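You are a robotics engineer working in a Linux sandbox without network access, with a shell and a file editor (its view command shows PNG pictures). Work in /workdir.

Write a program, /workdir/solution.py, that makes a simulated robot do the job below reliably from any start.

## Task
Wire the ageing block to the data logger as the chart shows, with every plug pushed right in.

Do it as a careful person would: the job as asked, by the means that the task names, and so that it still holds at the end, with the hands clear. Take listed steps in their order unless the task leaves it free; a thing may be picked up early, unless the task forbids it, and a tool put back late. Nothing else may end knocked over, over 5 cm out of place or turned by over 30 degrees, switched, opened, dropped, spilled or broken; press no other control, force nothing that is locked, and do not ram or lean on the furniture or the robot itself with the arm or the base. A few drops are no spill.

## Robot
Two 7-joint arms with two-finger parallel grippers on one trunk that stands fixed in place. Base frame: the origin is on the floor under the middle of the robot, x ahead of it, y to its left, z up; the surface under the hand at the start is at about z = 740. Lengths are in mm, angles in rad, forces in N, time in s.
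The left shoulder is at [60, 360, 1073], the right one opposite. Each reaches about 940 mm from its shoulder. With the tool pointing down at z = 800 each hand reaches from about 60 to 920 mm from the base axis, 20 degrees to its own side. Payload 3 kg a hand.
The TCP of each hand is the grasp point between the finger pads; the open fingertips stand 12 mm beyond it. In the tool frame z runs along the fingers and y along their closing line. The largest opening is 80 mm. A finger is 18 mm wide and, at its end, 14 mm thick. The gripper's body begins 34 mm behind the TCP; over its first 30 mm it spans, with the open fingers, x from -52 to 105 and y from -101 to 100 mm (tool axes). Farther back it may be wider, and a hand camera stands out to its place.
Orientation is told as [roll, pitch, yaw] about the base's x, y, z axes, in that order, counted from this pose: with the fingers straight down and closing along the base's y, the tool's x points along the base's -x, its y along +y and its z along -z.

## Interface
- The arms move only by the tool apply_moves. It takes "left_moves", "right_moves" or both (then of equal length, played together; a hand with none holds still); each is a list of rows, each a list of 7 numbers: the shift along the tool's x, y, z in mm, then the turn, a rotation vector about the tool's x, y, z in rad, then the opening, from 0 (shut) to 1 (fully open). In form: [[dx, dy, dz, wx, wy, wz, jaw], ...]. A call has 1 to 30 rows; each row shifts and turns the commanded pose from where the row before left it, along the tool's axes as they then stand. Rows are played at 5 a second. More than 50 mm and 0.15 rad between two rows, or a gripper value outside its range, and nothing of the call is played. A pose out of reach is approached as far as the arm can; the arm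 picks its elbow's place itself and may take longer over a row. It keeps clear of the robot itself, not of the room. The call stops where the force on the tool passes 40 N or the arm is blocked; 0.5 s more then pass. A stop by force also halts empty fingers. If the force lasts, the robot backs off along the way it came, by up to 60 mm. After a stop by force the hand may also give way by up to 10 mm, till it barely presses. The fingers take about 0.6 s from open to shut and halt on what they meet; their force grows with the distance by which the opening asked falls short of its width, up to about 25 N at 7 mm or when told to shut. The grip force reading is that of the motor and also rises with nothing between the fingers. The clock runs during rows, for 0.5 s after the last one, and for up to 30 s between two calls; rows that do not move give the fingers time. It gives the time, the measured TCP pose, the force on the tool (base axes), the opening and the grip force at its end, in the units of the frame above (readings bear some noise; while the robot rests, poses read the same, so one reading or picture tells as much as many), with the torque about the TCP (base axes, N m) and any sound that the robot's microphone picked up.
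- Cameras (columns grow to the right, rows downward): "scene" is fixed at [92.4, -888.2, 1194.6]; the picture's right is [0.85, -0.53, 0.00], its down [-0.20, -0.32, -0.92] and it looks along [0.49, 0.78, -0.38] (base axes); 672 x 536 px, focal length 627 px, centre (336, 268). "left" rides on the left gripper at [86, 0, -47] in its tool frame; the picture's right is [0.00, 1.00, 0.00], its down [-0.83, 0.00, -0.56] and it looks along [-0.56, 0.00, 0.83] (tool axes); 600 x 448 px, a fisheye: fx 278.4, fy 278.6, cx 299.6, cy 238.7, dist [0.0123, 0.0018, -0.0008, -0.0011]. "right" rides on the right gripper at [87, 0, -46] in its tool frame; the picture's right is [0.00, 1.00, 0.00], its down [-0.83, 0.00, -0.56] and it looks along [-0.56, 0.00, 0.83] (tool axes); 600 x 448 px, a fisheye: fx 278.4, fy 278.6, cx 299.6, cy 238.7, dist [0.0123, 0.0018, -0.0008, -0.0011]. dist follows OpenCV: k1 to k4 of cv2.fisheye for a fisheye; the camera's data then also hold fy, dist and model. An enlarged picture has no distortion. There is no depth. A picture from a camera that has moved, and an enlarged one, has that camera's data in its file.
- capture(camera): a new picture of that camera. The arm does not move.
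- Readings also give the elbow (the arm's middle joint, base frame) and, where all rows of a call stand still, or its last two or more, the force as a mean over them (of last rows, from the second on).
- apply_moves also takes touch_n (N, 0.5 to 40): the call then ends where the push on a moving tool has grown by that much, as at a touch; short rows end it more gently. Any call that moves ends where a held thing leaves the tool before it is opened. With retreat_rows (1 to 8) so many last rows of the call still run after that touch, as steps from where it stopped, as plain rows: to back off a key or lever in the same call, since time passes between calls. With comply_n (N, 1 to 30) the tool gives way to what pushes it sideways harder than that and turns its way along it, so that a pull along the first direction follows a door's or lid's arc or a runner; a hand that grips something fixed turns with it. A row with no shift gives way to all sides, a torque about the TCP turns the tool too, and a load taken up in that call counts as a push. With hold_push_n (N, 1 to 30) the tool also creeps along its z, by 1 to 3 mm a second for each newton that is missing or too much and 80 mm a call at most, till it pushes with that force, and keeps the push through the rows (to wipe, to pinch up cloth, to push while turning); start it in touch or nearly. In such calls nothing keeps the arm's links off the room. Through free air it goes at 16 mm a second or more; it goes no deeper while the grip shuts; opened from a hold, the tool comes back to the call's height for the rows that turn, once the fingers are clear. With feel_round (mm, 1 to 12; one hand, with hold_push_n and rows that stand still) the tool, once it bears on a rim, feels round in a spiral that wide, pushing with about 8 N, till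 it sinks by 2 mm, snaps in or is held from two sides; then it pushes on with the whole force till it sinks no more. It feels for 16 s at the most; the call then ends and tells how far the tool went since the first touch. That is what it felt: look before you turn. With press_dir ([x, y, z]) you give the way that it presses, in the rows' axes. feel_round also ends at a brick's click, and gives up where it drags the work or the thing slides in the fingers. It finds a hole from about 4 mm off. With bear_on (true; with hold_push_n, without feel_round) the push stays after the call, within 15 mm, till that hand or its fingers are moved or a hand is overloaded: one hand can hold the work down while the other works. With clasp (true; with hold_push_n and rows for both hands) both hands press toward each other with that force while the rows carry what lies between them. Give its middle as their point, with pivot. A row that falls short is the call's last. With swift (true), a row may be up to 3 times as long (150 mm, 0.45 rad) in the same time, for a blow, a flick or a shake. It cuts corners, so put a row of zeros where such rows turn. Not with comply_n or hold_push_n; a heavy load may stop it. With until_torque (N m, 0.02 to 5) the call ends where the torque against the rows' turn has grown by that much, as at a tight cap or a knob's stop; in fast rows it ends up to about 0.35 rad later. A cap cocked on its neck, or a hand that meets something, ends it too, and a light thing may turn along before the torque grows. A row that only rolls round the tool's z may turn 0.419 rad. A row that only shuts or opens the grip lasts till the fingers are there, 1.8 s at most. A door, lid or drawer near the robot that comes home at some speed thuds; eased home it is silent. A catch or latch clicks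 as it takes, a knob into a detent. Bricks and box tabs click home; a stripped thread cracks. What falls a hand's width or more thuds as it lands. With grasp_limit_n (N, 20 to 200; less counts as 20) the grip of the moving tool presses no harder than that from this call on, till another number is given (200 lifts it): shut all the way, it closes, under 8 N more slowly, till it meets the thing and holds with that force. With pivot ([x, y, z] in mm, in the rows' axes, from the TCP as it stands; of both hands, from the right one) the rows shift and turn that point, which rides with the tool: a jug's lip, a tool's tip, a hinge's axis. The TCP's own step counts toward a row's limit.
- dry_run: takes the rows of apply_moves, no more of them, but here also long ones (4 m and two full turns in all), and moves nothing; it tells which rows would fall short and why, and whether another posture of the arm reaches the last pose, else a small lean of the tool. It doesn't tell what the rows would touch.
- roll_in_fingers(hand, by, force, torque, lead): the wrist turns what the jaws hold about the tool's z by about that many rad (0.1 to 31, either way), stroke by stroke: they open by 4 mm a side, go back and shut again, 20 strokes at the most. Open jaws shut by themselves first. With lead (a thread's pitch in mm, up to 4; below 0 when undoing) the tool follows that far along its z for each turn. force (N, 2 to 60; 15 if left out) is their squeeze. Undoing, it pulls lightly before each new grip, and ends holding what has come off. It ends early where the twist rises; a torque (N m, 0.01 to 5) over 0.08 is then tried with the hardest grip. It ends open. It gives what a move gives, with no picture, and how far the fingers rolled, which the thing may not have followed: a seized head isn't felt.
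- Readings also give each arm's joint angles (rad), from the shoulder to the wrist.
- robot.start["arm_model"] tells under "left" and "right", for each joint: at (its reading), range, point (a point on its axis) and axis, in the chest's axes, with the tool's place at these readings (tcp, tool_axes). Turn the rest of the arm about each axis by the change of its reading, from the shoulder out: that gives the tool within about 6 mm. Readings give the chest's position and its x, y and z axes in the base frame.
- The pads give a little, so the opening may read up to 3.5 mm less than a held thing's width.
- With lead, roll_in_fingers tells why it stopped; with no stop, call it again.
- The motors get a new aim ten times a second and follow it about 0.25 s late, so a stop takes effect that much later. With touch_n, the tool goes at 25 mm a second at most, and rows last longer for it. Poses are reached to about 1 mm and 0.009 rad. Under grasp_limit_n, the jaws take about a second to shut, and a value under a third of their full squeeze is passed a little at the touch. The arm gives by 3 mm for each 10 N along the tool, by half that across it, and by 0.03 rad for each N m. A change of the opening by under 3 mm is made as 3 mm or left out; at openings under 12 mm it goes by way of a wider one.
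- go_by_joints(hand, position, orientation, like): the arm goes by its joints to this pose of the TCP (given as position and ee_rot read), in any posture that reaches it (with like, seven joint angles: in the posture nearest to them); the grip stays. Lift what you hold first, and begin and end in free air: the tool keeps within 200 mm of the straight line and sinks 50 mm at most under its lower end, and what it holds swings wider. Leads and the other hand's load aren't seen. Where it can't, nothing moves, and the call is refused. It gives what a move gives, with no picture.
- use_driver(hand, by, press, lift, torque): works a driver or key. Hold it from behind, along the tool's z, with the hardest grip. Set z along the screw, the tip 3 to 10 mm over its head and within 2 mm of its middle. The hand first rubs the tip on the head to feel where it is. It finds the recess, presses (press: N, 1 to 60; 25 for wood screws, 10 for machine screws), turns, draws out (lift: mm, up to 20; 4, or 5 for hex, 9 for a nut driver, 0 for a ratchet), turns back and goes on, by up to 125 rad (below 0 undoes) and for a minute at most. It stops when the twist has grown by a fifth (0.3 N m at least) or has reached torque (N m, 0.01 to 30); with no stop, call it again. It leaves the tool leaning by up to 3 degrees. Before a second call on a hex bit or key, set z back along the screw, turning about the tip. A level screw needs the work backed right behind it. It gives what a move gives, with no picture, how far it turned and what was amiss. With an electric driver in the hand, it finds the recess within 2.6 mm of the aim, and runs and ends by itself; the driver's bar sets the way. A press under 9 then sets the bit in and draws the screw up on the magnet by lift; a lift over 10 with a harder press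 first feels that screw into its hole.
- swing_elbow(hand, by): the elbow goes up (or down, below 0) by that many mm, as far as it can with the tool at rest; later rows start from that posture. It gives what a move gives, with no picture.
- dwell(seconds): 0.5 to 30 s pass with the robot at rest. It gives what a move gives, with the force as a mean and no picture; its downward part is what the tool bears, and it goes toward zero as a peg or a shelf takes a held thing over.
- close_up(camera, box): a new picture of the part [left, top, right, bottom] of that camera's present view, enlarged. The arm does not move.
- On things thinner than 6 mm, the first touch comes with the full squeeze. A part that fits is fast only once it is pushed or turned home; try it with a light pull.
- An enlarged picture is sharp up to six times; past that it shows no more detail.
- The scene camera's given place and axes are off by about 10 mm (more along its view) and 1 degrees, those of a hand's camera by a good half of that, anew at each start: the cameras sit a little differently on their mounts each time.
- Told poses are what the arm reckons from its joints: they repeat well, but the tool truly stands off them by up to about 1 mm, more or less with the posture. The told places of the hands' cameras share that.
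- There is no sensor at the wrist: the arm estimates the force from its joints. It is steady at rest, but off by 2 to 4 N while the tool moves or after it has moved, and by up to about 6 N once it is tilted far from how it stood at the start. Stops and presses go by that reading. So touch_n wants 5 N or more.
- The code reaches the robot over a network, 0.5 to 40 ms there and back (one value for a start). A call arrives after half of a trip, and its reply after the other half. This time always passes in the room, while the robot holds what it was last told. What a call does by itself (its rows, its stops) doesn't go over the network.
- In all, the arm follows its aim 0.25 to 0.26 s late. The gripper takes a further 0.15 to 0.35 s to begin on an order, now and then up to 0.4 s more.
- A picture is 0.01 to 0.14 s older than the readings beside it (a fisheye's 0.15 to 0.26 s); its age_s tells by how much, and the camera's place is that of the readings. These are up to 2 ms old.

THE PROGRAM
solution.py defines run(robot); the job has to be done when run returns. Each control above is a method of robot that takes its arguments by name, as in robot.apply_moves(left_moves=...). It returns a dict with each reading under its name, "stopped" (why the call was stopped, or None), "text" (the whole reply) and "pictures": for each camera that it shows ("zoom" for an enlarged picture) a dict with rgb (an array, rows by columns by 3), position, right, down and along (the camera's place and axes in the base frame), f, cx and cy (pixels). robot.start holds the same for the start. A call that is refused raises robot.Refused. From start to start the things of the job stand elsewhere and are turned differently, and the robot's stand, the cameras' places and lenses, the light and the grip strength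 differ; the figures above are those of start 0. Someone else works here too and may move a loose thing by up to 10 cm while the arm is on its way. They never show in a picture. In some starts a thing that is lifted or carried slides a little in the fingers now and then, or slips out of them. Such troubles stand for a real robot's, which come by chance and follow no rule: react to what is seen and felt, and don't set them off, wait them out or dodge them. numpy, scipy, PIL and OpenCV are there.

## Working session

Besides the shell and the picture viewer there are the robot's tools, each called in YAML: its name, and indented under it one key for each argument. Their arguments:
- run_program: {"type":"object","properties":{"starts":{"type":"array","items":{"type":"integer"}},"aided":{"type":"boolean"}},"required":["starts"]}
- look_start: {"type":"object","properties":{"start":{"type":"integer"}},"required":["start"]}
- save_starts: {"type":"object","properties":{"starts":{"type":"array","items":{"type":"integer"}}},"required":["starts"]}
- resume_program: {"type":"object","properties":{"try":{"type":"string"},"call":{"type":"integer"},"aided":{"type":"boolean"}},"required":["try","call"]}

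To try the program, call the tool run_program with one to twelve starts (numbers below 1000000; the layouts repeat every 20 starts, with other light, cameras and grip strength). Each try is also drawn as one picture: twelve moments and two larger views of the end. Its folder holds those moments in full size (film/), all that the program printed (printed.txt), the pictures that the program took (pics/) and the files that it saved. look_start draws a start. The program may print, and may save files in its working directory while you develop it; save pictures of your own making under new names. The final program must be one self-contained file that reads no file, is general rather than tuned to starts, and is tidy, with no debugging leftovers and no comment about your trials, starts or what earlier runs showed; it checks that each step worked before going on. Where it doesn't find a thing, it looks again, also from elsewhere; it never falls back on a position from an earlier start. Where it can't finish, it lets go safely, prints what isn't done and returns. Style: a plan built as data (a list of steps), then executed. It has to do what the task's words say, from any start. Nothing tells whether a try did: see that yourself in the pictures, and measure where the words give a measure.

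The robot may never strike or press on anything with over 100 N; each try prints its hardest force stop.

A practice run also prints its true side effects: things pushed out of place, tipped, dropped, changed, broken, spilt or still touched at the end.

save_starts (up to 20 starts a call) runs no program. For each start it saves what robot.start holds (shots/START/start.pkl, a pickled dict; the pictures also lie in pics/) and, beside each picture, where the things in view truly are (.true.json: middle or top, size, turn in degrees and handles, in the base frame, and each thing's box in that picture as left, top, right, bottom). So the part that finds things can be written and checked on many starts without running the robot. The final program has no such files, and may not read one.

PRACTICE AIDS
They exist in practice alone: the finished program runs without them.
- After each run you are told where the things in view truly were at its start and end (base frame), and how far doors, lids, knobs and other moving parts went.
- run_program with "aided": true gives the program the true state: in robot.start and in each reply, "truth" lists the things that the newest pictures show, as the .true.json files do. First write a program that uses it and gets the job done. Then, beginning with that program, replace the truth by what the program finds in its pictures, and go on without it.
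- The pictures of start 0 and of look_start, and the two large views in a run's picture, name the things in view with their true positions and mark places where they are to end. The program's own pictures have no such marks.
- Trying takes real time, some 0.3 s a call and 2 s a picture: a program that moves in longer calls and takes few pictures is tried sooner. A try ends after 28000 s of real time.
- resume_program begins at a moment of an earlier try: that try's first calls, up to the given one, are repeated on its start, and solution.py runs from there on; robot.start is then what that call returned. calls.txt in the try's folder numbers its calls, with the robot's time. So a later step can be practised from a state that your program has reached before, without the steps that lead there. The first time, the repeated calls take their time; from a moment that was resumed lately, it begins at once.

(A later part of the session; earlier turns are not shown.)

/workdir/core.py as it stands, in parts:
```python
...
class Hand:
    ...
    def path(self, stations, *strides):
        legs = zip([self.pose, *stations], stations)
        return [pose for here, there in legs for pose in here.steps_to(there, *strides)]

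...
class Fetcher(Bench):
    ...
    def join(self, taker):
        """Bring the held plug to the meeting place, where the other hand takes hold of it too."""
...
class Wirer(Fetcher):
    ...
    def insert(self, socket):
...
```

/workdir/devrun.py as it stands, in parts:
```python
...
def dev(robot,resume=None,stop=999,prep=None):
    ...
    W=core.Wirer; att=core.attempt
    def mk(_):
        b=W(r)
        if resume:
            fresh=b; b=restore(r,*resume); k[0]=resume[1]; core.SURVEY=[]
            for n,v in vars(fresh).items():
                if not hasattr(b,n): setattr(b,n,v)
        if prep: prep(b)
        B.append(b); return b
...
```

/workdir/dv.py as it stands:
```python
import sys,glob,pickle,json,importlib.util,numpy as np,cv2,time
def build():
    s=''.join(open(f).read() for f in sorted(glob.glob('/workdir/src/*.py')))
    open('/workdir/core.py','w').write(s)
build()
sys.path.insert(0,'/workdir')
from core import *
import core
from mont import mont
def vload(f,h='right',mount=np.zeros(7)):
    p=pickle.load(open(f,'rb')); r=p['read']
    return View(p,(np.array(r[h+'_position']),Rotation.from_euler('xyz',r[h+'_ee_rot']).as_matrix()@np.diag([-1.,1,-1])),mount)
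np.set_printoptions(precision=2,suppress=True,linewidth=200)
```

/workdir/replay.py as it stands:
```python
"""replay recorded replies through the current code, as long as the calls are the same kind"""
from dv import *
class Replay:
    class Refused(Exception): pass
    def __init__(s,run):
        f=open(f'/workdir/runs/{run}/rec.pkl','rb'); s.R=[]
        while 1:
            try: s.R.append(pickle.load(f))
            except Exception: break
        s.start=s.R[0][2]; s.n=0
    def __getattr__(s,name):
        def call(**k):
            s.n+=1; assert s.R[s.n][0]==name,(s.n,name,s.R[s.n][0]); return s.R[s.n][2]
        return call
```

View /workdir/v/m.png

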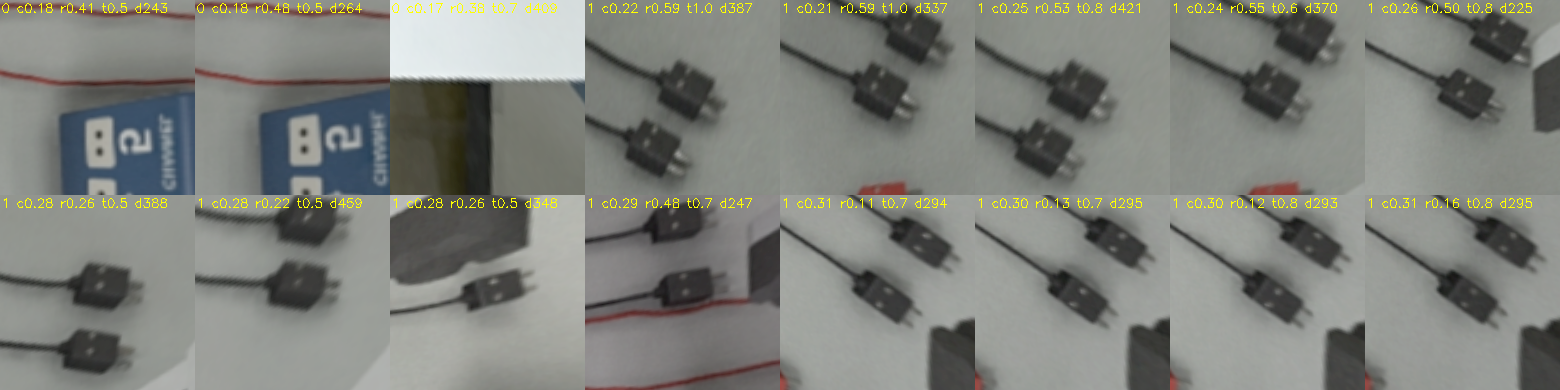

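run_program:
  starts: [40,41,42,43,44,45,46,47,48,49,50,51]
  aided: true

```text
start 40: the program crashed; ended at 70 s after 34 calls; force stops 0; side effects: none; picture: runs/033_start40/film.png
truly, at the start (base frame, mm): red lead middle [504.0, -344.0, 742.0]; red plug middle [645.0, -335.0, 746.0], turned -96.0 degrees; red plug middle [639.0, -384.0, 746.0], turned -97.0 degrees; yellow lead middle [456.0, 398.0, 742.0]; yellow plug middle [597.0, 382.0, 746.0], turned -107.0 degrees; yellow plug middle [582.0, 334.0, 746.0], turned -107.0 degrees; green lead middle [561.0, -12.0, 742.0]; green plug middle [545.0, -156.0, 746.0], turned 151.0 degrees; green plug middle [502.0, -131.0, 746.0], turned 151.0 degrees; blue lead middle [442.0, 282.0, 742.0]; blue plug middle [581.0, 261.0, 746.0], turned -109.0 degrees; blue plug middle [565.0, 214.0, 746.0], turned -109.0 degrees; black lead middle [530.0, -558.0, 742.0]; black plug middle [638.0, -467.0, 746.0], turned -60.0 degrees; black plug middle [663.0, -510.0, 746.0], turned -60.0 degrees; data logger middle [701.0, -190.0, 790.0], turned -101.0 degrees
truly, at the end (base frame, mm): red lead middle [504.0, -344.0, 742.0]; red plug middle [645.0, -335.0, 746.0], turned -96.0 degrees; red plug middle [639.0, -384.0, 746.0], turned -97.0 degrees; yellow lead middle [456.0, 398.0, 742.0]; yellow plug middle [597.0, 382.0, 746.0], turned -107.0 degrees; yellow plug middle [582.0, 334.0, 746.0], turned -107.0 degrees; green lead middle [561.0, -12.0, 742.0]; green plug middle [545.0, -156.0, 746.0], turned 151.0 degrees; green plug middle [502.0, -131.0, 746.0], turned 151.0 degrees; blue lead middle [442.0, 282.0, 742.0]; blue plug middle [581.0, 261.0, 746.0], turned -109.0 degrees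; blue plug middle [565.0, 214.0, 746.0], turned -109.0 degrees; black lead middle [530.0, -558.0, 742.0]; black plug middle [638.0, -467.0, 746.0], turned -60.0 degrees; black plug middle [663.0, -510.0, 746.0], turned -60.0 degrees; data logger middle [701.0, -190.0, 790.0], turned -101.0 degrees
Traceback (most recent call last):
  File "solution.py", line 3, in run
    def run(robot): dev(robot)
                    ~~~^^^^^^^
  File "/workdir/devrun.py", line 52, in dev
    try: core.run(r)
         ~~~~~~~~^^^
  File "/workdir/core.py", line 1770, in run
    undone = wire(bench)
  File "/workdir/core.py", line 1760, in wire
    failed = [step for step in wiring_steps(bench) + CHECKS if not attempt(bench, step)]
                                                                   ~~~~~~~^^^^^^^^^^^^^
  File "/workdir/devrun.py", line 46, in at
    if b.wiring and b.lying: checkpoint(b,r,k[0])
                             ~~~~~~~~~~^^^^^^^^^^
  File "/workdir/rec.py", line 28, in checkpoint
    pickle.dump((r.n,b),open(f'state_{tag}.pkl','wb'))
    ~~~~~~~~~~~^^^^^^^^^^^^^^^^^^^^^^^^^^^^^^^^^^^^^^^
_pickle.PicklingError: Can't pickle <class 'core.Wirer'>: it's not the same object as core.Wirer

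start 41: the program crashed; ended at 71 s after 34 calls; force stops 0; side effects: none; picture: runs/033_start41/film.png
truly, at the start (base frame, mm): red lead middle [716.0, -344.0, 742.0]; red plug middle [854.0, -314.0, 746.0], turned -88.0 degrees; red plug middle [856.0, -364.0, 746.0], turned -88.0 degrees; yellow lead middle [587.0, 423.0, 742.0]; yellow plug middle [725.0, 394.0, 746.0], turned -112.0 degrees; yellow plug middle [706.0, 347.0, 746.0], turned -112.0 degrees; green lead middle [595.0, -128.0, 742.0]; green plug middle [583.0, -269.0, 746.0], turned 165.0 degrees; green plug middle [534.0, -256.0, 746.0], turned 165.0 degrees; blue lead middle [695.0, 302.0, 742.0]; blue plug middle [834.0, 275.0, 746.0], turned -111.0 degrees; blue plug middle [815.0, 228.0, 746.0], turned -112.0 degrees; black lead middle [620.0, -512.0, 742.0]; black plug middle [754.0, -466.0, 746.0], turned -81.0 degrees; black plug middle [762.0, -515.0, 746.0], turned -81.0 degrees; ageing block middle [807.0, 50.0, 800.0], turned -89.0 degrees
truly, at the end (base frame, mm): red lead middle [716.0, -344.0, 742.0]; red plug middle [854.0, -314.0, 746.0], turned -88.0 degrees; red plug middle [856.0, -364.0, 746.0], turned -88.0 degrees; yellow lead middle [587.0, 423.0, 742.0]; yellow plug middle [725.0, 394.0, 746.0], turned -112.0 degrees; yellow plug middle [706.0, 347.0, 746.0], turned -112.0 degrees; green lead middle [595.0, -128.0, 742.0]; green plug middle [583.0, -269.0, 746.0], turned 165.0 degrees; green plug middle [534.0, -256.0, 746.0], turned 165.0 degrees; blue lead middle [695.0, 302.0, 742.0]; blue plug middle [834.0, 275.0, 746.0], turned -111.0 degrees; blue plug middle [815.0, 228.0, 746.0], turned -112.0 degrees; black lead middle [620.0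, -512.0, 742.0]; black plug middle [754.0, -466.0, 746.0], turned -81.0 degrees; black plug middle [762.0, -515.0, 746.0], turned -81.0 degrees; data logger middle [746.0, -190.0, 790.0], turned -93.0 degrees
Traceback (most recent call last):
  File "solution.py", line 3, in run
    def run(robot): dev(robot)
                    ~~~^^^^^^^
  File "/workdir/devrun.py", line 52, in dev
    try: core.run(r)
         ~~~~~~~~^^^
  File "/workdir/core.py", line 1770, in run
    undone = wire(bench)
  File "/workdir/core.py", line 1760, in wire
    failed = [step for step in wiring_steps(bench) + CHECKS if not attempt(bench, step)]
                                                                   ~~~~~~~^^^^^^^^^^^^^
  File "/workdir/devrun.py", line 46, in at
    if b.wiring and b.lying: checkpoint(b,r,k[0])
                             ~~~~~~~~~~^^^^^^^^^^
  File "/workdir/rec.py", line 28, in checkpoint
    pickle.dump((r.n,b),open(f'state_{tag}.pkl','wb'))
    ~~~~~~~~~~~^^^^^^^^^^^^^^^^^^^^^^^^^^^^^^^^^^^^^^^
_pickle.PicklingError: Can't pickle <class 'core.Wirer'>: it's not the same object as core.Wirer

start 42: the program crashed; ended at 69 s after 34 calls; force stops 0; side effects: none; picture: runs/033_start42/film.png
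truly, at the start (base frame, mm): red lead middle [437.0, -249.0, 742.0]; red plug middle [581.0, -262.0, 746.0], turned -125.0 degrees; red plug middle [552.0, -303.0, 746.0], turned -125.0 degrees; yellow lead middle [635.0, 319.0, 742.0]; yellow plug middle [772.0, 317.0, 746.0], turned -94.0 degrees; yellow plug middle [769.0, 267.0, 746.0], turned -94.0 degrees; green lead middle [524.0, -84.0, 742.0]; green plug middle [506.0, -224.0, 746.0], turned 162.0 degrees; green plug middle [458.0, -209.0, 746.0], turned 162.0 degrees; blue lead middle [470.0, 187.0, 742.0]; blue plug middle [569.0, 287.0, 746.0], turned -55.0 degrees; blue plug middle [598.0, 246.0, 746.0], turned -55.0 degrees; black lead middle [561.0, -359.0, 742.0]; black plug middle [704.0, -353.0, 746.0], turned -105.0 degrees; black plug middle [692.0, -402.0, 746.0], turned -105.0 degrees; data logger middle [729.0, -151.0, 790.0], turned -94.0 degrees
truly, at the end (base frame, mm): red lead middle [437.0, -249.0, 742.0]; red plug middle [581.0, -262.0, 746.0], turned -125.0 degrees; red plug middle [552.0, -303.0, 746.0], turned -125.0 degrees; yellow lead middle [635.0, 319.0, 742.0]; yellow plug middle [772.0, 317.0, 746.0], turned -94.0 degrees; yellow plug middle [769.0, 267.0, 746.0], turned -94.0 degrees; green lead middle [524.0, -84.0, 742.0]; green plug middle [506.0, -224.0, 746.0], turned 162.0 degrees; green plug middle [458.0, -209.0, 746.0], turned 162.0 degrees; blue lead middle [470.0, 187.0, 742.0]; blue plug middle [569.0, 287.0, 746.0], turned -55.0 degrees; blue plug middle [598.0, 246.0, 746.0], turned -55.0 degrees; black lead middle [561.0, -359.0, 742.0]; black plug middle [704.0, -353.0, 746.0], turned -105.0 degrees; black plug middle [692.0, -402.0, 746.0], turned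 -105.0 degrees; data logger middle [729.0, -151.0, 790.0], turned -94.0 degrees
Traceback (most recent call last):
  File "solution.py", line 3, in run
    def run(robot): dev(robot)
                    ~~~^^^^^^^
  File "/workdir/devrun.py", line 52, in dev
    try: core.run(r)
         ~~~~~~~~^^^
  File "/workdir/core.py", line 1770, in run
    undone = wire(bench)
  File "/workdir/core.py", line 1760, in wire
    failed = [step for step in wiring_steps(bench) + CHECKS if not attempt(bench, step)]
                                                                   ~~~~~~~^^^^^^^^^^^^^
  File "/workdir/devrun.py", line 46, in at
    if b.wiring and b.lying: checkpoint(b,r,k[0])
                             ~~~~~~~~~~^^^^^^^^^^
  File "/workdir/rec.py", line 28, in checkpoint
    pickle.dump((r.n,b),open(f'state_{tag}.pkl','wb'))
    ~~~~~~~~~~~^^^^^^^^^^^^^^^^^^^^^^^^^^^^^^^^^^^^^^^
_pickle.PicklingError: Can't pickle <class 'core.Wirer'>: it's not the same object as core.Wirer

start 43: the program crashed; ended at 76 s after 37 calls; force stops 0; side effects: none; picture: runs/033_start43/film.png
truly, at the start (base frame, mm): red lead middle [457.0, -334.0, 742.0]; red plug middle [594.0, -292.0, 746.0], turned -77.0 degrees; red plug middle [595.0, -331.0, 746.0], turned -84.0 degrees; yellow lead middle [508.0, 483.0, 742.0]; yellow plug middle [639.0, 430.0, 746.0], turned -122.0 degrees; yellow plug middle [612.0, 388.0, 746.0], turned -122.0 degrees; green lead middle [461.0, 48.0, 742.0]; green plug middle [491.0, -90.0, 746.0], turned -178.0 degrees; green plug middle [441.0, -92.0, 746.0], turned -178.0 degrees; blue lead middle [572.0, 200.0, 742.0]; blue plug middle [674.0, 298.0, 746.0], turned -56.0 degrees; blue plug middle [702.0, 256.0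, 746.0], turned -57.0 degrees; black lead middle [585.0, -395.0, 742.0]; black plug middle [720.0, -356.0, 746.0], turned -84.0 degrees; black plug middle [726.0, -406.0, 746.0], turned -87.0 degrees; ageing block middle [690.0, 105.0, 800.0], turned -94.0 degrees
truly, at the end (base frame, mm): red lead middle [457.0, -334.0, 742.0]; red plug middle [594.0, -292.0, 746.0], turned -77.0 degrees; red plug middle [595.0, -331.0, 746.0], turned -84.0 degrees; yellow lead middle [508.0, 483.0, 742.0]; yellow plug middle [639.0, 430.0, 746.0], turned -122.0 degrees; yellow plug middle [612.0, 388.0, 746.0], turned -122.0 degrees; green lead middle [461.0, 48.0, 742.0]; green plug middle [491.0, -90.0, 746.0], turned -178.0 degrees; green plug middle [441.0, -92.0, 746.0], turned -178.0 degrees; blue lead middle [572.0, 200.0, 742.0]; blue plug middle [674.0, 298.0, 746.0], turned -56.0 degrees; blue plug middle [702.0, 256.0, 746.0], turned -57.0 degrees; black lead middle [585.0, -395.0, 742.0]; black plug middle [720.0, -356.0, 746.0], turned -84.0 degrees; black plug middle [726.0, -406.0, 746.0], turned -87.0 degrees; ageing block middle [690.0, 105.0, 800.0], turned -94.0 degrees
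Traceback (most recent call last):
  File "solution.py", line 3, in run
    def run(robot): dev(robot)
                    ~~~^^^^^^^
  File "/workdir/devrun.py", line 52, in dev
    try: core.run(r)
         ~~~~~~~~^^^
  File "/workdir/core.py", line 1770, in run
    undone = wire(bench)
  File "/workdir/core.py", line 1760, in wire
    failed = [step for step in wiring_steps(bench) + CHECKS if not attempt(bench, step)]
                                                                   ~~~~~~~^^^^^^^^^^^^^
  File "/workdir/devrun.py", line 46, in at
    if b.wiring and b.lying: checkpoint(b,r,k[0])
                             ~~~~~~~~~~^^^^^^^^^^
  File "/workdir/rec.py", line 28, in checkpoint
    pickle.dump((r.n,b),open(f'state_{tag}.pkl','wb'))
    ~~~~~~~~~~~^^^^^^^^^^^^^^^^^^^^^^^^^^^^^^^^^^^^^^^
_pickle.PicklingError: Can't pickle <class 'core.Wirer'>: it's not the same object as core.Wirer

start 44: the program crashed; ended at 68 s after 34 calls; force stops 0; side effects: none; picture: runs/033_start44/film.png
truly, at the start (base frame, mm): red lead middle [654.0, -289.0, 742.0]; red plug middle [798.0, -296.0, 746.0], turned -110.0 degrees; red plug middle [781.0, -343.0, 746.0], turned -110.0 degrees; yellow lead middle [601.0, 388.0, 742.0]; yellow plug middle [731.0, 442.0, 746.0], turned -78.0 degrees; yellow plug middle [742.0, 393.0, 746.0], turned -78.0 degrees; green lead middle [567.0, -2.0, 742.0]; green plug middle [555.0, -146.0, 746.0], turned 155.0 degrees; green plug middle [510.0, -125.0, 746.0], turned 155.0 degrees; blue lead middle [457.0, 242.0, 742.0]; blue plug middle [576.0, 318.0, 746.0], turned -67.0 degrees; blue plug middle [595.0, 272.0, 746.0], turned -67.0 degrees; black lead middle [523.0, -399.0, 742.0]; black plug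 middle [663.0, -413.0, 746.0], turned -106.0 degrees; black plug middle [650.0, -461.0, 746.0], turned -106.0 degrees; ageing block middle [657.0, 105.0, 800.0], turned -80.0 degrees
truly, at the end (base frame, mm): red lead middle [654.0, -289.0, 742.0]; red plug middle [798.0, -296.0, 746.0], turned -110.0 degrees; red plug middle [781.0, -343.0, 746.0], turned -110.0 degrees; yellow lead middle [601.0, 388.0, 742.0]; yellow plug middle [731.0, 442.0, 746.0], turned -78.0 degrees; yellow plug middle [742.0, 393.0, 746.0], turned -78.0 degrees; green lead middle [567.0, -2.0, 742.0]; green plug middle [555.0, -146.0, 746.0], turned 155.0 degrees; green plug middle [510.0, -125.0, 746.0], turned 155.0 degrees; blue lead middle [457.0, 242.0, 742.0]; blue plug middle [576.0, 318.0, 746.0], turned -67.0 degrees; blue plug middle [595.0, 272.0, 746.0], turned -67.0 degrees; black lead middle [523.0, -399.0, 742.0]; black plug middle [663.0, -413.0, 746.0], turned -106.0 degrees; black plug middle [650.0, -461.0, 746.0], turned -106.0 degrees; data logger middle [688.0, -139.0, 790.0], turned -95.0 degrees
Traceback (most recent call last):
  File "solution.py", line 3, in run
    def run(robot): dev(robot)
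                    ~~~^^^^^^^
  File "/workdir/devrun.py", line 52, in dev
    try: core.run(r)
         ~~~~~~~~^^^
  File "/workdir/core.py", line 1770, in run
    undone = wire(bench)
  File "/workdir/core.py", line 1760, in wire
    failed = [step for step in wiring_steps(bench) + CHECKS if not attempt(bench, step)]
                                                                   ~~~~~~~^^^^^^^^^^^^^
  File "/workdir/devrun.py", line 46, in at
    if b.wiring and b.lying: checkpoint(b,r,k[0])
                             ~~~~~~~~~~^^^^^^^^^^
  File "/workdir/rec.py", line 28, in checkpoint
    pickle.dump((r.n,b),open(f'state_{tag}.pkl','wb'))
    ~~~~~~~~~~~^^^^^^^^^^^^^^^^^^^^^^^^^^^^^^^^^^^^^^^
_pickle.PicklingError: Can't pickle <class 'core.Wirer'>: it's not the same object as core.Wirer

start 45: the program crashed; ended at 90 s after 48 calls; force stops 0; side effects: none; picture: runs/033_start45/film.png
truly, at the start (base frame, mm): red lead middle [621.0, -279.0, 742.0]; red plug middle [762.0, -275.0, 746.0], turned -98.0 degrees; red plug middle [755.0, -324.0, 746.0], turned -98.0 degrees; yellow lead middle [482.0, 355.0, 744.0]; yellow plug middle [583.0, 451.0, 746.0], turned -55.0 degrees; yellow plug middle [613.0, 411.0, 746.0], turned -55.0 degrees; green lead middle [554.0, -36.0, 742.0]; green plug middle [492.0, -163.0, 746.0], turned 144.0 degrees; green plug middle [452.0, -133.0, 746.0], turned 144.0 degrees; blue lead middle [441.0, 358.0, 743.0]; blue plug middle [573.0, 312.0, 747.0], turned -119.0 degrees; blue plug middle [552.0, 270.0, 746.0], turned -121.0 degrees; black lead middle [486.0, -324.0, 742.0]; black plug middle [627.0, -321.0, 746.0], turned -99.0 degrees; black plug middle [619.0, -371.0, 746.0], turned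 -99.0 degrees; ageing block middle [693.0, 152.0, 800.0], turned -93.0 degrees
truly, at the end (base frame, mm): red lead middle [621.0, -279.0, 742.0]; red plug middle [762.0, -275.0, 746.0], turned -98.0 degrees; red plug middle [755.0, -324.0, 746.0], turned -98.0 degrees; yellow lead middle [482.0, 355.0, 744.0]; yellow plug middle [583.0, 451.0, 746.0], turned -55.0 degrees; yellow plug middle [613.0, 411.0, 746.0], turned -55.0 degrees; green lead middle [554.0, -36.0, 742.0]; green plug middle [492.0, -163.0, 746.0], turned 144.0 degrees; green plug middle [452.0, -133.0, 746.0], turned 144.0 degrees; blue lead middle [441.0, 358.0, 743.0]; blue plug middle [573.0, 312.0, 747.0], turned -119.0 degrees; blue plug middle [552.0, 270.0, 746.0], turned -121.0 degrees; black lead middle [486.0, -324.0, 742.0]; black plug middle [627.0, -321.0, 746.0], turned -99.0 degrees; black plug middle [619.0, -371.0, 746.0], turned -99.0 degrees; data logger middle [670.0, -93.0, 790.0], turned -95.0 degrees
Traceback (most recent call last):
  File "solution.py", line 3, in run
    def run(robot): dev(robot)
                    ~~~^^^^^^^
  File "/workdir/devrun.py", line 52, in dev
    try: core.run(r)
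         ~~~~~~~~^^^
  File "/workdir/core.py", line 1770, in run
    undone = wire(bench)
  File "/workdir/core.py", line 1760, in wire
    failed = [step for step in wiring_steps(bench) + CHECKS if not attempt(bench, step)]
                                                                   ~~~~~~~^^^^^^^^^^^^^
  File "/workdir/devrun.py", line 46, in at
    if b.wiring and b.lying: checkpoint(b,r,k[0])
                             ~~~~~~~~~~^^^^^^^^^^
  File "/workdir/rec.py", line 28, in checkpoint
    pickle.dump((r.n,b),open(f'state_{tag}.pkl','wb'))
    ~~~~~~~~~~~^^^^^^^^^^^^^^^^^^^^^^^^^^^^^^^^^^^^^^^
_pickle.PicklingError: Can't pickle <class 'core.Wirer'>: it's not the same object as core.Wirer

start 46: the program crashed; ended at 76 s after 35 calls; force stops 0; side effects: none; picture: runs/033_start46/film.png
truly, at the start (base frame, mm): red lead middle [548.0, -290.0, 742.0]; red plug middle [682.0, -245.0, 746.0], turned -82.0 degrees; red plug middle [689.0, -295.0, 746.0], turned -82.0 degrees; yellow lead middle [523.0, 515.0, 742.0]; yellow plug middle [662.0, 493.0, 746.0], turned -110.0 degrees; yellow plug middle [646.0, 445.0, 746.0], turned -110.0 degrees; green lead middle [605.0, 32.0, 742.0]; green plug middle [555.0, -100.0, 746.0], turned 149.0 degrees; green plug middle [512.0, -75.0, 746.0], turned 149.0 degrees; blue lead middle [604.0, 355.0, 742.0]; blue plug middle [745.0, 345.0, 746.0], turned -104.0 degrees; blue plug middle [733.0, 297.0, 746.0], turned -104.0 degrees; black lead middle [697.0, -363.0, 742.0]; black plug middle [789.0, -256.0, 746.0], turned -51.0 degrees; black plug middle [821.0, -295.0, 746.0], turned -51.0 degrees; data logger middle [783.0, -95.0, 790.0], turned -86.0 degrees
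truly, at the end (base frame, mm): red lead middle [548.0, -290.0, 742.0]; red plug middle [682.0, -245.0, 746.0], turned -82.0 degrees; red plug middle [689.0, -295.0, 746.0], turned -82.0 degrees; yellow lead middle [523.0, 515.0, 742.0]; yellow plug middle [662.0, 493.0, 746.0], turned -110.0 degrees; yellow plug middle [646.0, 445.0, 746.0], turned -110.0 degrees; green lead middle [605.0, 32.0, 742.0]; green plug middle [555.0, -100.0, 746.0], turned 149.0 degrees; green plug middle [512.0, -75.0, 746.0], turned 149.0 degrees; blue lead middle [604.0, 355.0, 742.0]; blue plug middle [745.0, 345.0, 746.0], turned -104.0 degrees; blue plug middle [733.0, 297.0, 746.0], turned -104.0 degrees; black lead middle [697.0, -363.0, 742.0]; black plug middle [789.0, -256.0, 746.0], turned -51.0 degrees; black plug middle [821.0, -295.0, 746.0], turned -51.0 degrees; data logger middle [783.0, -95.0, 790.0], turned -86.0 degrees
Traceback (most recent call last):
  File "solution.py", line 3, in run
    def run(robot): dev(robot)
                    ~~~^^^^^^^
  File "/workdir/devrun.py", line 52, in dev
    try: core.run(r)
         ~~~~~~~~^^^
  File "/workdir/core.py", line 1770, in run
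    undone = wire(bench)
  File "/workdir/core.py", line 1760, in wire
    failed = [step for step in wiring_steps(bench) + CHECKS if not attempt(bench, step)]
                                                                   ~~~~~~~^^^^^^^^^^^^^
  File "/workdir/devrun.py", line 46, in at
    if b.wiring and b.lying: checkpoint(b,r,k[0])
                             ~~~~~~~~~~^^^^^^^^^^
  File "/workdir/rec.py", line 28, in checkpoint
    pickle.dump((r.n,b),open(f'state_{tag}.pkl','wb'))
    ~~~~~~~~~~~^^^^^^^^^^^^^^^^^^^^^^^^^^^^^^^^^^^^^^^
_pickle.PicklingError: Can't pickle <class 'core.Wirer'>: it's not the same object as core.Wirer

start 47: the program crashed; ended at 80 s after 35 calls; force stops 0; side effects: none; picture: runs/033_start47/film.png
truly, at the start (base frame, mm): red lead middle [594.0, -300.0, 742.0]; red plug middle [726.0, -249.0, 746.0], turned -79.0 degrees; red plug middle [735.0, -298.0, 746.0], turned -79.0 degrees; yellow lead middle [452.0, 292.0, 740.0]; yellow plug middle [590.0, 322.0, 746.0], turned -88.0 degrees; yellow plug middle [591.0, 272.0, 746.0], turned -88.0 degrees; green lead middle [612.0, 82.0, 742.0]; green plug middle [551.0, -46.0, 746.0], turned 145.0 degrees; green plug middle [510.0, -17.0, 746.0], turned 144.0 degrees; blue lead middle [666.0, 309.0, 748.0]; blue plug middle [797.0, 357.0, 746.0], turned -80.0 degrees; blue plug middle [806.0, 307.0, 746.0], turned -80.0 degrees; black lead middle [728.0, -462.0, 742.0]; black plug middle [828.0, -361.0, 746.0], turned -55.0 degrees; black plug middle [857.0, -402.0, 746.0], turned -55.0 degrees; data logger middle [733.0, -93.0, 790.0], turned -96.0 degrees
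truly, at the end (base frame, mm): red lead middle [594.0, -300.0, 742.0]; red plug middle [726.0, -249.0, 746.0], turned -79.0 degrees; red plug middle [735.0, -298.0, 746.0], turned -79.0 degrees; yellow lead middle [452.0, 292.0, 740.0]; yellow plug middle [590.0, 322.0, 746.0], turned -88.0 degrees; yellow plug middle [591.0, 272.0, 746.0], turned -88.0 degrees; green lead middle [612.0, 82.0, 742.0]; green plug middle [551.0, -46.0, 746.0], turned 145.0 degrees; green plug middle [510.0, -17.0, 746.0], turned 144.0 degrees; blue lead middle [666.0, 309.0, 748.0]; blue plug middle [797.0, 357.0, 746.0], turned -80.0 degrees; blue plug middle [806.0, 307.0, 746.0], turned -80.0 degrees; black lead middle [728.0, -462.0, 742.0]; black plug middle [828.0, -361.0, 746.0], turned -55.0 degrees; black plug middle [857.0, -402.0, 746.0], turned -55.0 degrees; data logger middle [733.0, -93.0, 790.0], turned -96.0 degrees
Traceback (most recent call last):
  File "solution.py", line 3, in run
    def run(robot): dev(robot)
                    ~~~^^^^^^^
  File "/workdir/devrun.py", line 52, in dev
    try: core.run(r)
         ~~~~~~~~^^^
  File "/workdir/core.py", line 1770, in run
    undone = wire(bench)
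  File "/workdir/core.py", line 1760, in wire
    failed = [step for step in wiring_steps(bench) + CHECKS if not attempt(bench, step)]
                                                                   ~~~~~~~^^^^^^^^^^^^^
  File "/workdir/devrun.py", line 46, in at
    if b.wiring and b.lying: checkpoint(b,r,k[0])
                             ~~~~~~~~~~^^^^^^^^^^
  File "/workdir/rec.py", line 28, in checkpoint
    pickle.dump((r.n,b),open(f'state_{tag}.pkl','wb'))
    ~~~~~~~~~~~^^^^^^^^^^^^^^^^^^^^^^^^^^^^^^^^^^^^^^^
_pickle.PicklingError: Can't pickle <class 'core.Wirer'>: it's not the same object as core.Wirer

start 48: the program crashed; ended at 84 s after 39 calls; force stops 0; side effects: none; picture: runs/033_start48/film.png
truly, at the start (base frame, mm): red lead middle [638.0, -279.0, 744.0]; red plug middle [778.0, -246.0, 746.0], turned -91.0 degrees; red plug middle [775.0, -297.0, 746.0], turned -87.0 degrees; yellow lead middle [610.0, 454.0, 742.0]; yellow plug middle [750.0, 463.0, 746.0], turned -96.0 degrees; yellow plug middle [745.0, 414.0, 746.0], turned -96.0 degrees; green lead middle [581.0, 149.0, 742.0]; green plug middle [606.0, 6.0, 746.0], turned -177.0 degrees; green plug middle [557.0, 16.0, 746.0], turned -179.0 degrees; blue lead middle [537.0, 227.0, 743.0]; blue plug middle [672.0, 260.0, 746.0], turned -95.0 degrees; blue plug middle [679.0, 204.0, 747.0], turned -82.0 degrees; black lead middle [565.0, -283.0, 744.0]; black plug middle [698.0, -328.0, 747.0], turned -119.0 degrees; black plug middle [676.0, -369.0, 746.0], turned -120.0 degrees; ageing block middle [808.0, 150.0, 800.0], turned -77.0 degrees
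truly, at the end (base frame, mm): red lead middle [638.0, -279.0, 744.0]; red plug middle [778.0, -246.0, 746.0], turned -91.0 degrees; red plug middle [775.0, -297.0, 746.0], turned -87.0 degrees; yellow lead middle [610.0, 454.0, 742.0]; yellow plug middle [750.0, 463.0, 746.0], turned -96.0 degrees; yellow plug middle [745.0, 414.0, 746.0], turned -96.0 degrees; green lead middle [581.0, 149.0, 742.0]; green plug middle [606.0, 6.0, 746.0], turned -177.0 degrees; green plug middle [557.0, 16.0, 746.0], turned -179.0 degrees; blue lead middle [537.0, 227.0, 743.0]; blue plug middle [672.0, 260.0, 746.0], turned -95.0 degrees; blue plug middle [679.0, 204.0, 747.0], turned -82.0 degrees; black lead middle [565.0, -283.0, 744.0]; black plug middle [698.0, -328.0, 747.0], turned -119.0 degrees; black plug middle [676.0, -369.0, 746.0], turned -120.0 degrees; data logger middle [787.0, -101.0, 790.0], turned -88.0 degrees
Traceback (most recent call last):
  File "solution.py", line 3, in run
    def run(robot): dev(robot)
                    ~~~^^^^^^^
  File "/workdir/devrun.py", line 52, in dev
    try: core.run(r)
         ~~~~~~~~^^^
  File "/workdir/core.py", line 1770, in run
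    undone = wire(bench)
  File "/workdir/core.py", line 1760, in wire
    failed = [step for step in wiring_steps(bench) + CHECKS if not attempt(bench, step)]
                                                                   ~~~~~~~^^^^^^^^^^^^^
  File "/workdir/devrun.py", line 46, in at
    if b.wiring and b.lying: checkpoint(b,r,k[0])
                             ~~~~~~~~~~^^^^^^^^^^
  File "/workdir/rec.py", line 28, in checkpoint
    pickle.dump((r.n,b),open(f'state_{tag}.pkl','wb'))
    ~~~~~~~~~~~^^^^^^^^^^^^^^^^^^^^^^^^^^^^^^^^^^^^^^^
_pickle.PicklingError: Can't pickle <class 'core.Wirer'>: it's not the same object as core.Wirer

start 49: the program crashed; ended at 75 s after 35 calls; force stops 0; side effects: none; picture: runs/033_start49/film.png
truly, at the start (base frame, mm): red lead middle [663.0, -335.0, 742.0]; red plug middle [804.0, -323.0, 746.0], turned -96.0 degrees; red plug middle [799.0, -373.0, 746.0], turned -96.0 degrees; yellow lead middle [565.0, 365.0, 742.0]; yellow plug middle [692.0, 426.0, 746.0], turned -74.0 degrees; yellow plug middle [705.0, 378.0, 746.0], turned -75.0 degrees; green lead middle [588.0, 28.0, 742.0]; green plug middle [618.0, -110.0, 746.0], turned -178.0 degrees; green plug middle [568.0, -111.0, 746.0], turned -178.0 degrees; blue lead middle [463.0, 257.0, 741.0]; blue plug middle [591.0, 317.0, 746.0], turned -75.0 degrees; blue plug middle [604.0, 268.0, 746.0], turned -75.0 degrees; black lead middle [457.0, -395.0, 741.0]; black plug middle [597.0, -375.0, 746.0], turned -92.0 degrees; black plug middle [595.0, -425.0, 746.0], turned -92.0 degrees; ageing block middle [751.0, 95.0, 800.0], turned -84.0 degrees
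truly, at the end (base frame, mm): red lead middle [663.0, -335.0, 742.0]; red plug middle [804.0, -323.0, 746.0], turned -96.0 degrees; red plug middle [799.0, -373.0, 746.0], turned -96.0 degrees; yellow lead middle [565.0, 365.0, 742.0]; yellow plug middle [692.0, 426.0, 746.0], turned -74.0 degrees; yellow plug middle [705.0, 378.0, 746.0], turned -75.0 degrees; green lead middle [588.0, 28.0, 742.0]; green plug middle [618.0, -110.0, 746.0], turned -178.0 degrees; green plug middle [568.0, -111.0, 746.0], turned -178.0 degrees; blue lead middle [463.0, 257.0, 741.0]; blue plug middle [591.0, 317.0, 746.0], turned -75.0 degrees; blue plug middle [604.0, 268.0, 746.0], turned -75.0 degrees; black lead middle [457.0, -395.0, 741.0]; black plug middle [597.0, -375.0, 746.0], turned -92.0 degrees; black plug middle [595.0, -425.0, 746.0], turned -92.0 degrees; data logger middle [736.0, -138.0, 790.0], turned -89.0 degrees
Traceback (most recent call last):
  File "solution.py", line 3, in run
    def run(robot): dev(robot)
                    ~~~^^^^^^^
  File "/workdir/devrun.py", line 52, in dev
    try: core.run(r)
         ~~~~~~~~^^^
  File "/workdir/core.py", line 1770, in run
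    undone = wire(bench)
  File "/workdir/core.py", line 1760, in wire
    failed = [step for step in wiring_steps(bench) + CHECKS if not attempt(bench, step)]
                                                                   ~~~~~~~^^^^^^^^^^^^^
  File "/workdir/devrun.py", line 46, in at
    if b.wiring and b.lying: checkpoint(b,r,k[0])
                             ~~~~~~~~~~^^^^^^^^^^
  File "/workdir/rec.py", line 28, in checkpoint
    pickle.dump((r.n,b),open(f'state_{tag}.pkl','wb'))
    ~~~~~~~~~~~^^^^^^^^^^^^^^^^^^^^^^^^^^^^^^^^^^^^^^^
_pickle.PicklingError: Can't pickle <class 'core.Wirer'>: it's not the same object as core.Wirer

start 50: the program crashed; ended at 84 s after 39 calls; force stops 0; side effects: none; picture: runs/033_start50/film.png
truly, at the start (base frame, mm): red lead middle [433.0, -388.0, 742.0]; red plug middle [560.0, -342.0, 746.0], turned -71.0 degrees; red plug middle [577.0, -390.0, 746.0], turned -71.0 degrees; yellow lead middle [396.0, 279.0, 743.0]; yellow plug middle [503.0, 371.0, 746.0], turned -58.0 degrees; yellow plug middle [529.0, 328.0, 747.0], turned -58.0 degrees; green lead middle [392.0, 29.0, 742.0]; green plug middle [475.0, -86.0, 746.0], turned -155.0 degrees; green plug middle [429.0, -107.0, 746.0], turned -155.0 degrees; blue lead middle [426.0, 273.0, 745.0]; blue plug middle [568.0, 276.0, 746.0], turned -92.0 degrees; blue plug middle [558.0, 225.0, 746.0], turned -96.0 degrees; black lead middle [354.0, -451.0, 740.0]; black plug middle [495.0, -440.0, 746.0], turned -96.0 degrees; black plug middle [490.0, -490.0, 746.0], turned -96.0 degrees; ageing block middle [640.0, 47.0, 800.0], turned -94.0 degrees
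truly, at the end (base frame, mm): red lead middle [433.0, -388.0, 742.0]; red plug middle [560.0, -342.0, 746.0], turned -71.0 degrees; red plug middle [577.0, -390.0, 746.0], turned -71.0 degrees; yellow lead middle [396.0, 279.0, 743.0]; yellow plug middle [503.0, 371.0, 746.0], turned -58.0 degrees; yellow plug middle [529.0, 328.0, 747.0], turned -58.0 degrees; green lead middle [392.0, 29.0, 742.0]; green plug middle [475.0, -86.0, 746.0], turned -155.0 degrees; green plug middle [429.0, -107.0, 746.0], turned -155.0 degrees; blue lead middle [426.0, 273.0, 745.0]; blue plug middle [568.0, 276.0, 746.0], turned -92.0 degrees; blue plug middle [558.0, 225.0, 746.0], turned -96.0 degrees; black lead middle [354.0, -451.0, 740.0]; black plug middle [495.0, -440.0, 746.0], turned -96.0 degrees; black plug middle [490.0, -490.0, 746.0], turned -96.0 degrees; data logger middle [624.0, -184.0, 790.0], turned -92.0 degrees
Traceback (most recent call last):
  File "solution.py", line 3, in run
    def run(robot): dev(robot)
                    ~~~^^^^^^^
  File "/workdir/devrun.py", line 52, in dev
    try: core.run(r)
         ~~~~~~~~^^^
  File "/workdir/core.py", line 1770, in run
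    undone = wire(bench)
  File "/workdir/core.py", line 1760, in wire
    failed = [step for step in wiring_steps(bench) + CHECKS if not attempt(bench, step)]
                                                                   ~~~~~~~^^^^^^^^^^^^^
  File "/workdir/devrun.py", line 46, in at
    if b.wiring and b.lying: checkpoint(b,r,k[0])
                             ~~~~~~~~~~^^^^^^^^^^
  File "/workdir/rec.py", line 28, in checkpoint
    pickle.dump((r.n,b),open(f'state_{tag}.pkl','wb'))
    ~~~~~~~~~~~^^^^^^^^^^^^^^^^^^^^^^^^^^^^^^^^^^^^^^^
_pickle.PicklingError: Can't pickle <class 'core.Wirer'>: it's not the same object as core.Wirer

start 51: the program crashed; ended at 75 s after 35 calls; force stops 0; side effects: none; picture: runs/033_start51/film.png
truly, at the start (base frame, mm): red lead middle [533.0, -304.0, 742.0]; red plug middle [664.0, -251.0, 746.0], turned -78.0 degrees; red plug middle [674.0, -300.0, 746.0], turned -78.0 degrees; yellow lead middle [763.0, 317.0, 743.0]; yellow plug middle [906.0, 301.0, 746.0], turned -102.0 degrees; yellow plug middle [886.0, 254.0, 746.0], turned -104.0 degrees; green lead middle [625.0, -10.0, 742.0]; green plug middle [670.0, -144.0, 746.0], turned -172.0 degrees; green plug middle [620.0, -151.0, 746.0], turned -172.0 degrees; blue lead middle [626.0, 270.0, 742.0]; blue plug middle [761.0, 314.0, 746.0], turned -84.0 degrees; blue plug middle [766.0, 264.0, 746.0], turned -83.0 degrees; black lead middle [731.0, -522.0, 742.0]; black plug middle [832.0, -424.0, 746.0], turned -56.0 degrees; black plug middle [860.0, -466.0, 746.0], turned -56.0 degrees; data logger middle [827.0, -142.0, 790.0], turned -92.0 degrees
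truly, at the end (base frame, mm): red lead middle [533.0, -304.0, 742.0]; red plug middle [664.0, -251.0, 746.0], turned -78.0 degrees; red plug middle [674.0, -300.0, 746.0], turned -78.0 degrees; yellow lead middle [763.0, 317.0, 743.0]; yellow plug middle [906.0, 301.0, 746.0], turned -102.0 degrees; yellow plug middle [886.0, 254.0, 746.0], turned -104.0 degrees; green lead middle [625.0, -10.0, 742.0]; green plug middle [670.0, -144.0, 746.0], turned -172.0 degrees; green plug middle [620.0, -151.0, 746.0], turned -172.0 degrees; blue lead middle [626.0, 270.0, 742.0]; blue plug middle [761.0, 314.0, 746.0], turned -84.0 degrees; blue plug middle [766.0, 264.0, 746.0], turned -83.0 degrees; black lead middle [731.0, -522.0, 742.0]; black plug middle [832.0, -424.0, 746.0], turned -56.0 degrees; black plug middle [860.0, -466.0, 746.0], turned -56.0 degrees; data logger middle [827.0, -142.0, 790.0], turned -92.0 degrees
Traceback (most recent call last):
  File "solution.py", line 3, in run
    def run(robot): dev(robot)
                    ~~~^^^^^^^
  File "/workdir/devrun.py", line 52, in dev
    try: core.run(r)
         ~~~~~~~~^^^
  File "/workdir/core.py", line 1770, in run
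    undone = wire(bench)
  File "/workdir/core.py", line 1760, in wire
    failed = [step for step in wiring_steps(bench) + CHECKS if not attempt(bench, step)]
                                                                   ~~~~~~~^^^^^^^^^^^^^
  File "/workdir/devrun.py", line 46, in at
    if b.wiring and b.lying: checkpoint(b,r,k[0])
                             ~~~~~~~~~~^^^^^^^^^^
  File "/workdir/rec.py", line 28, in checkpoint
    pickle.dump((r.n,b),open(f'state_{tag}.pkl','wb'))
    ~~~~~~~~~~~^^^^^^^^^^^^^^^^^^^^^^^^^^^^^^^^^^^^^^^
_pickle.PicklingError: Can't pickle <class 'core.Wirer'>: it's not the same object as core.Wirer
```

```bash
cd /workdir; python - <<'E'
s=open('devrun.py').read()
s=s.replace("    def mk(_):\n        b=W(r)\n","    def mk(_):\n        core.Wirer=W; b=W(r)\n")
open('devrun.py','w').write(s)
E
cat > t28.py <<'E'
import os,sys; sys.path.insert(0,'/workdir')
from replay import *
r=Replay(sys.argv[1]); os.makedirs('/tmp/w',exist_ok=True); os.chdir('/tmp/w'); open('log.txt','w')
import devrun
try: devrun.dev(r)
except (IndexError,AssertionError) as e: print('end of replay',e)
print(''.join(open('log.txt').readlines()[-5:]))
E
python t28.py 033_start45; grep -h '^!!' runs/033*/log.txt | sort | uniq -c
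```

```text
end of replay list index out of range
#46 dry every row is in reach
#47 survey_leads/map_round r 9 [607.6, -337.4, 973.9] [0, 15, 0] F [-2.9, -1.0, 0.8] w 80.0  
#48 survey_leads/map_round capture right
== checkpoint 4 call 48
== ('connect', 'green', 'C') t 89.6

      1 !! calibrate right: the right camera's pictures disagree by 0.9 mm
     12 !! chart: A-red-2, B-yellow-1, C-green-4, D-blue-5, E-black-3
```

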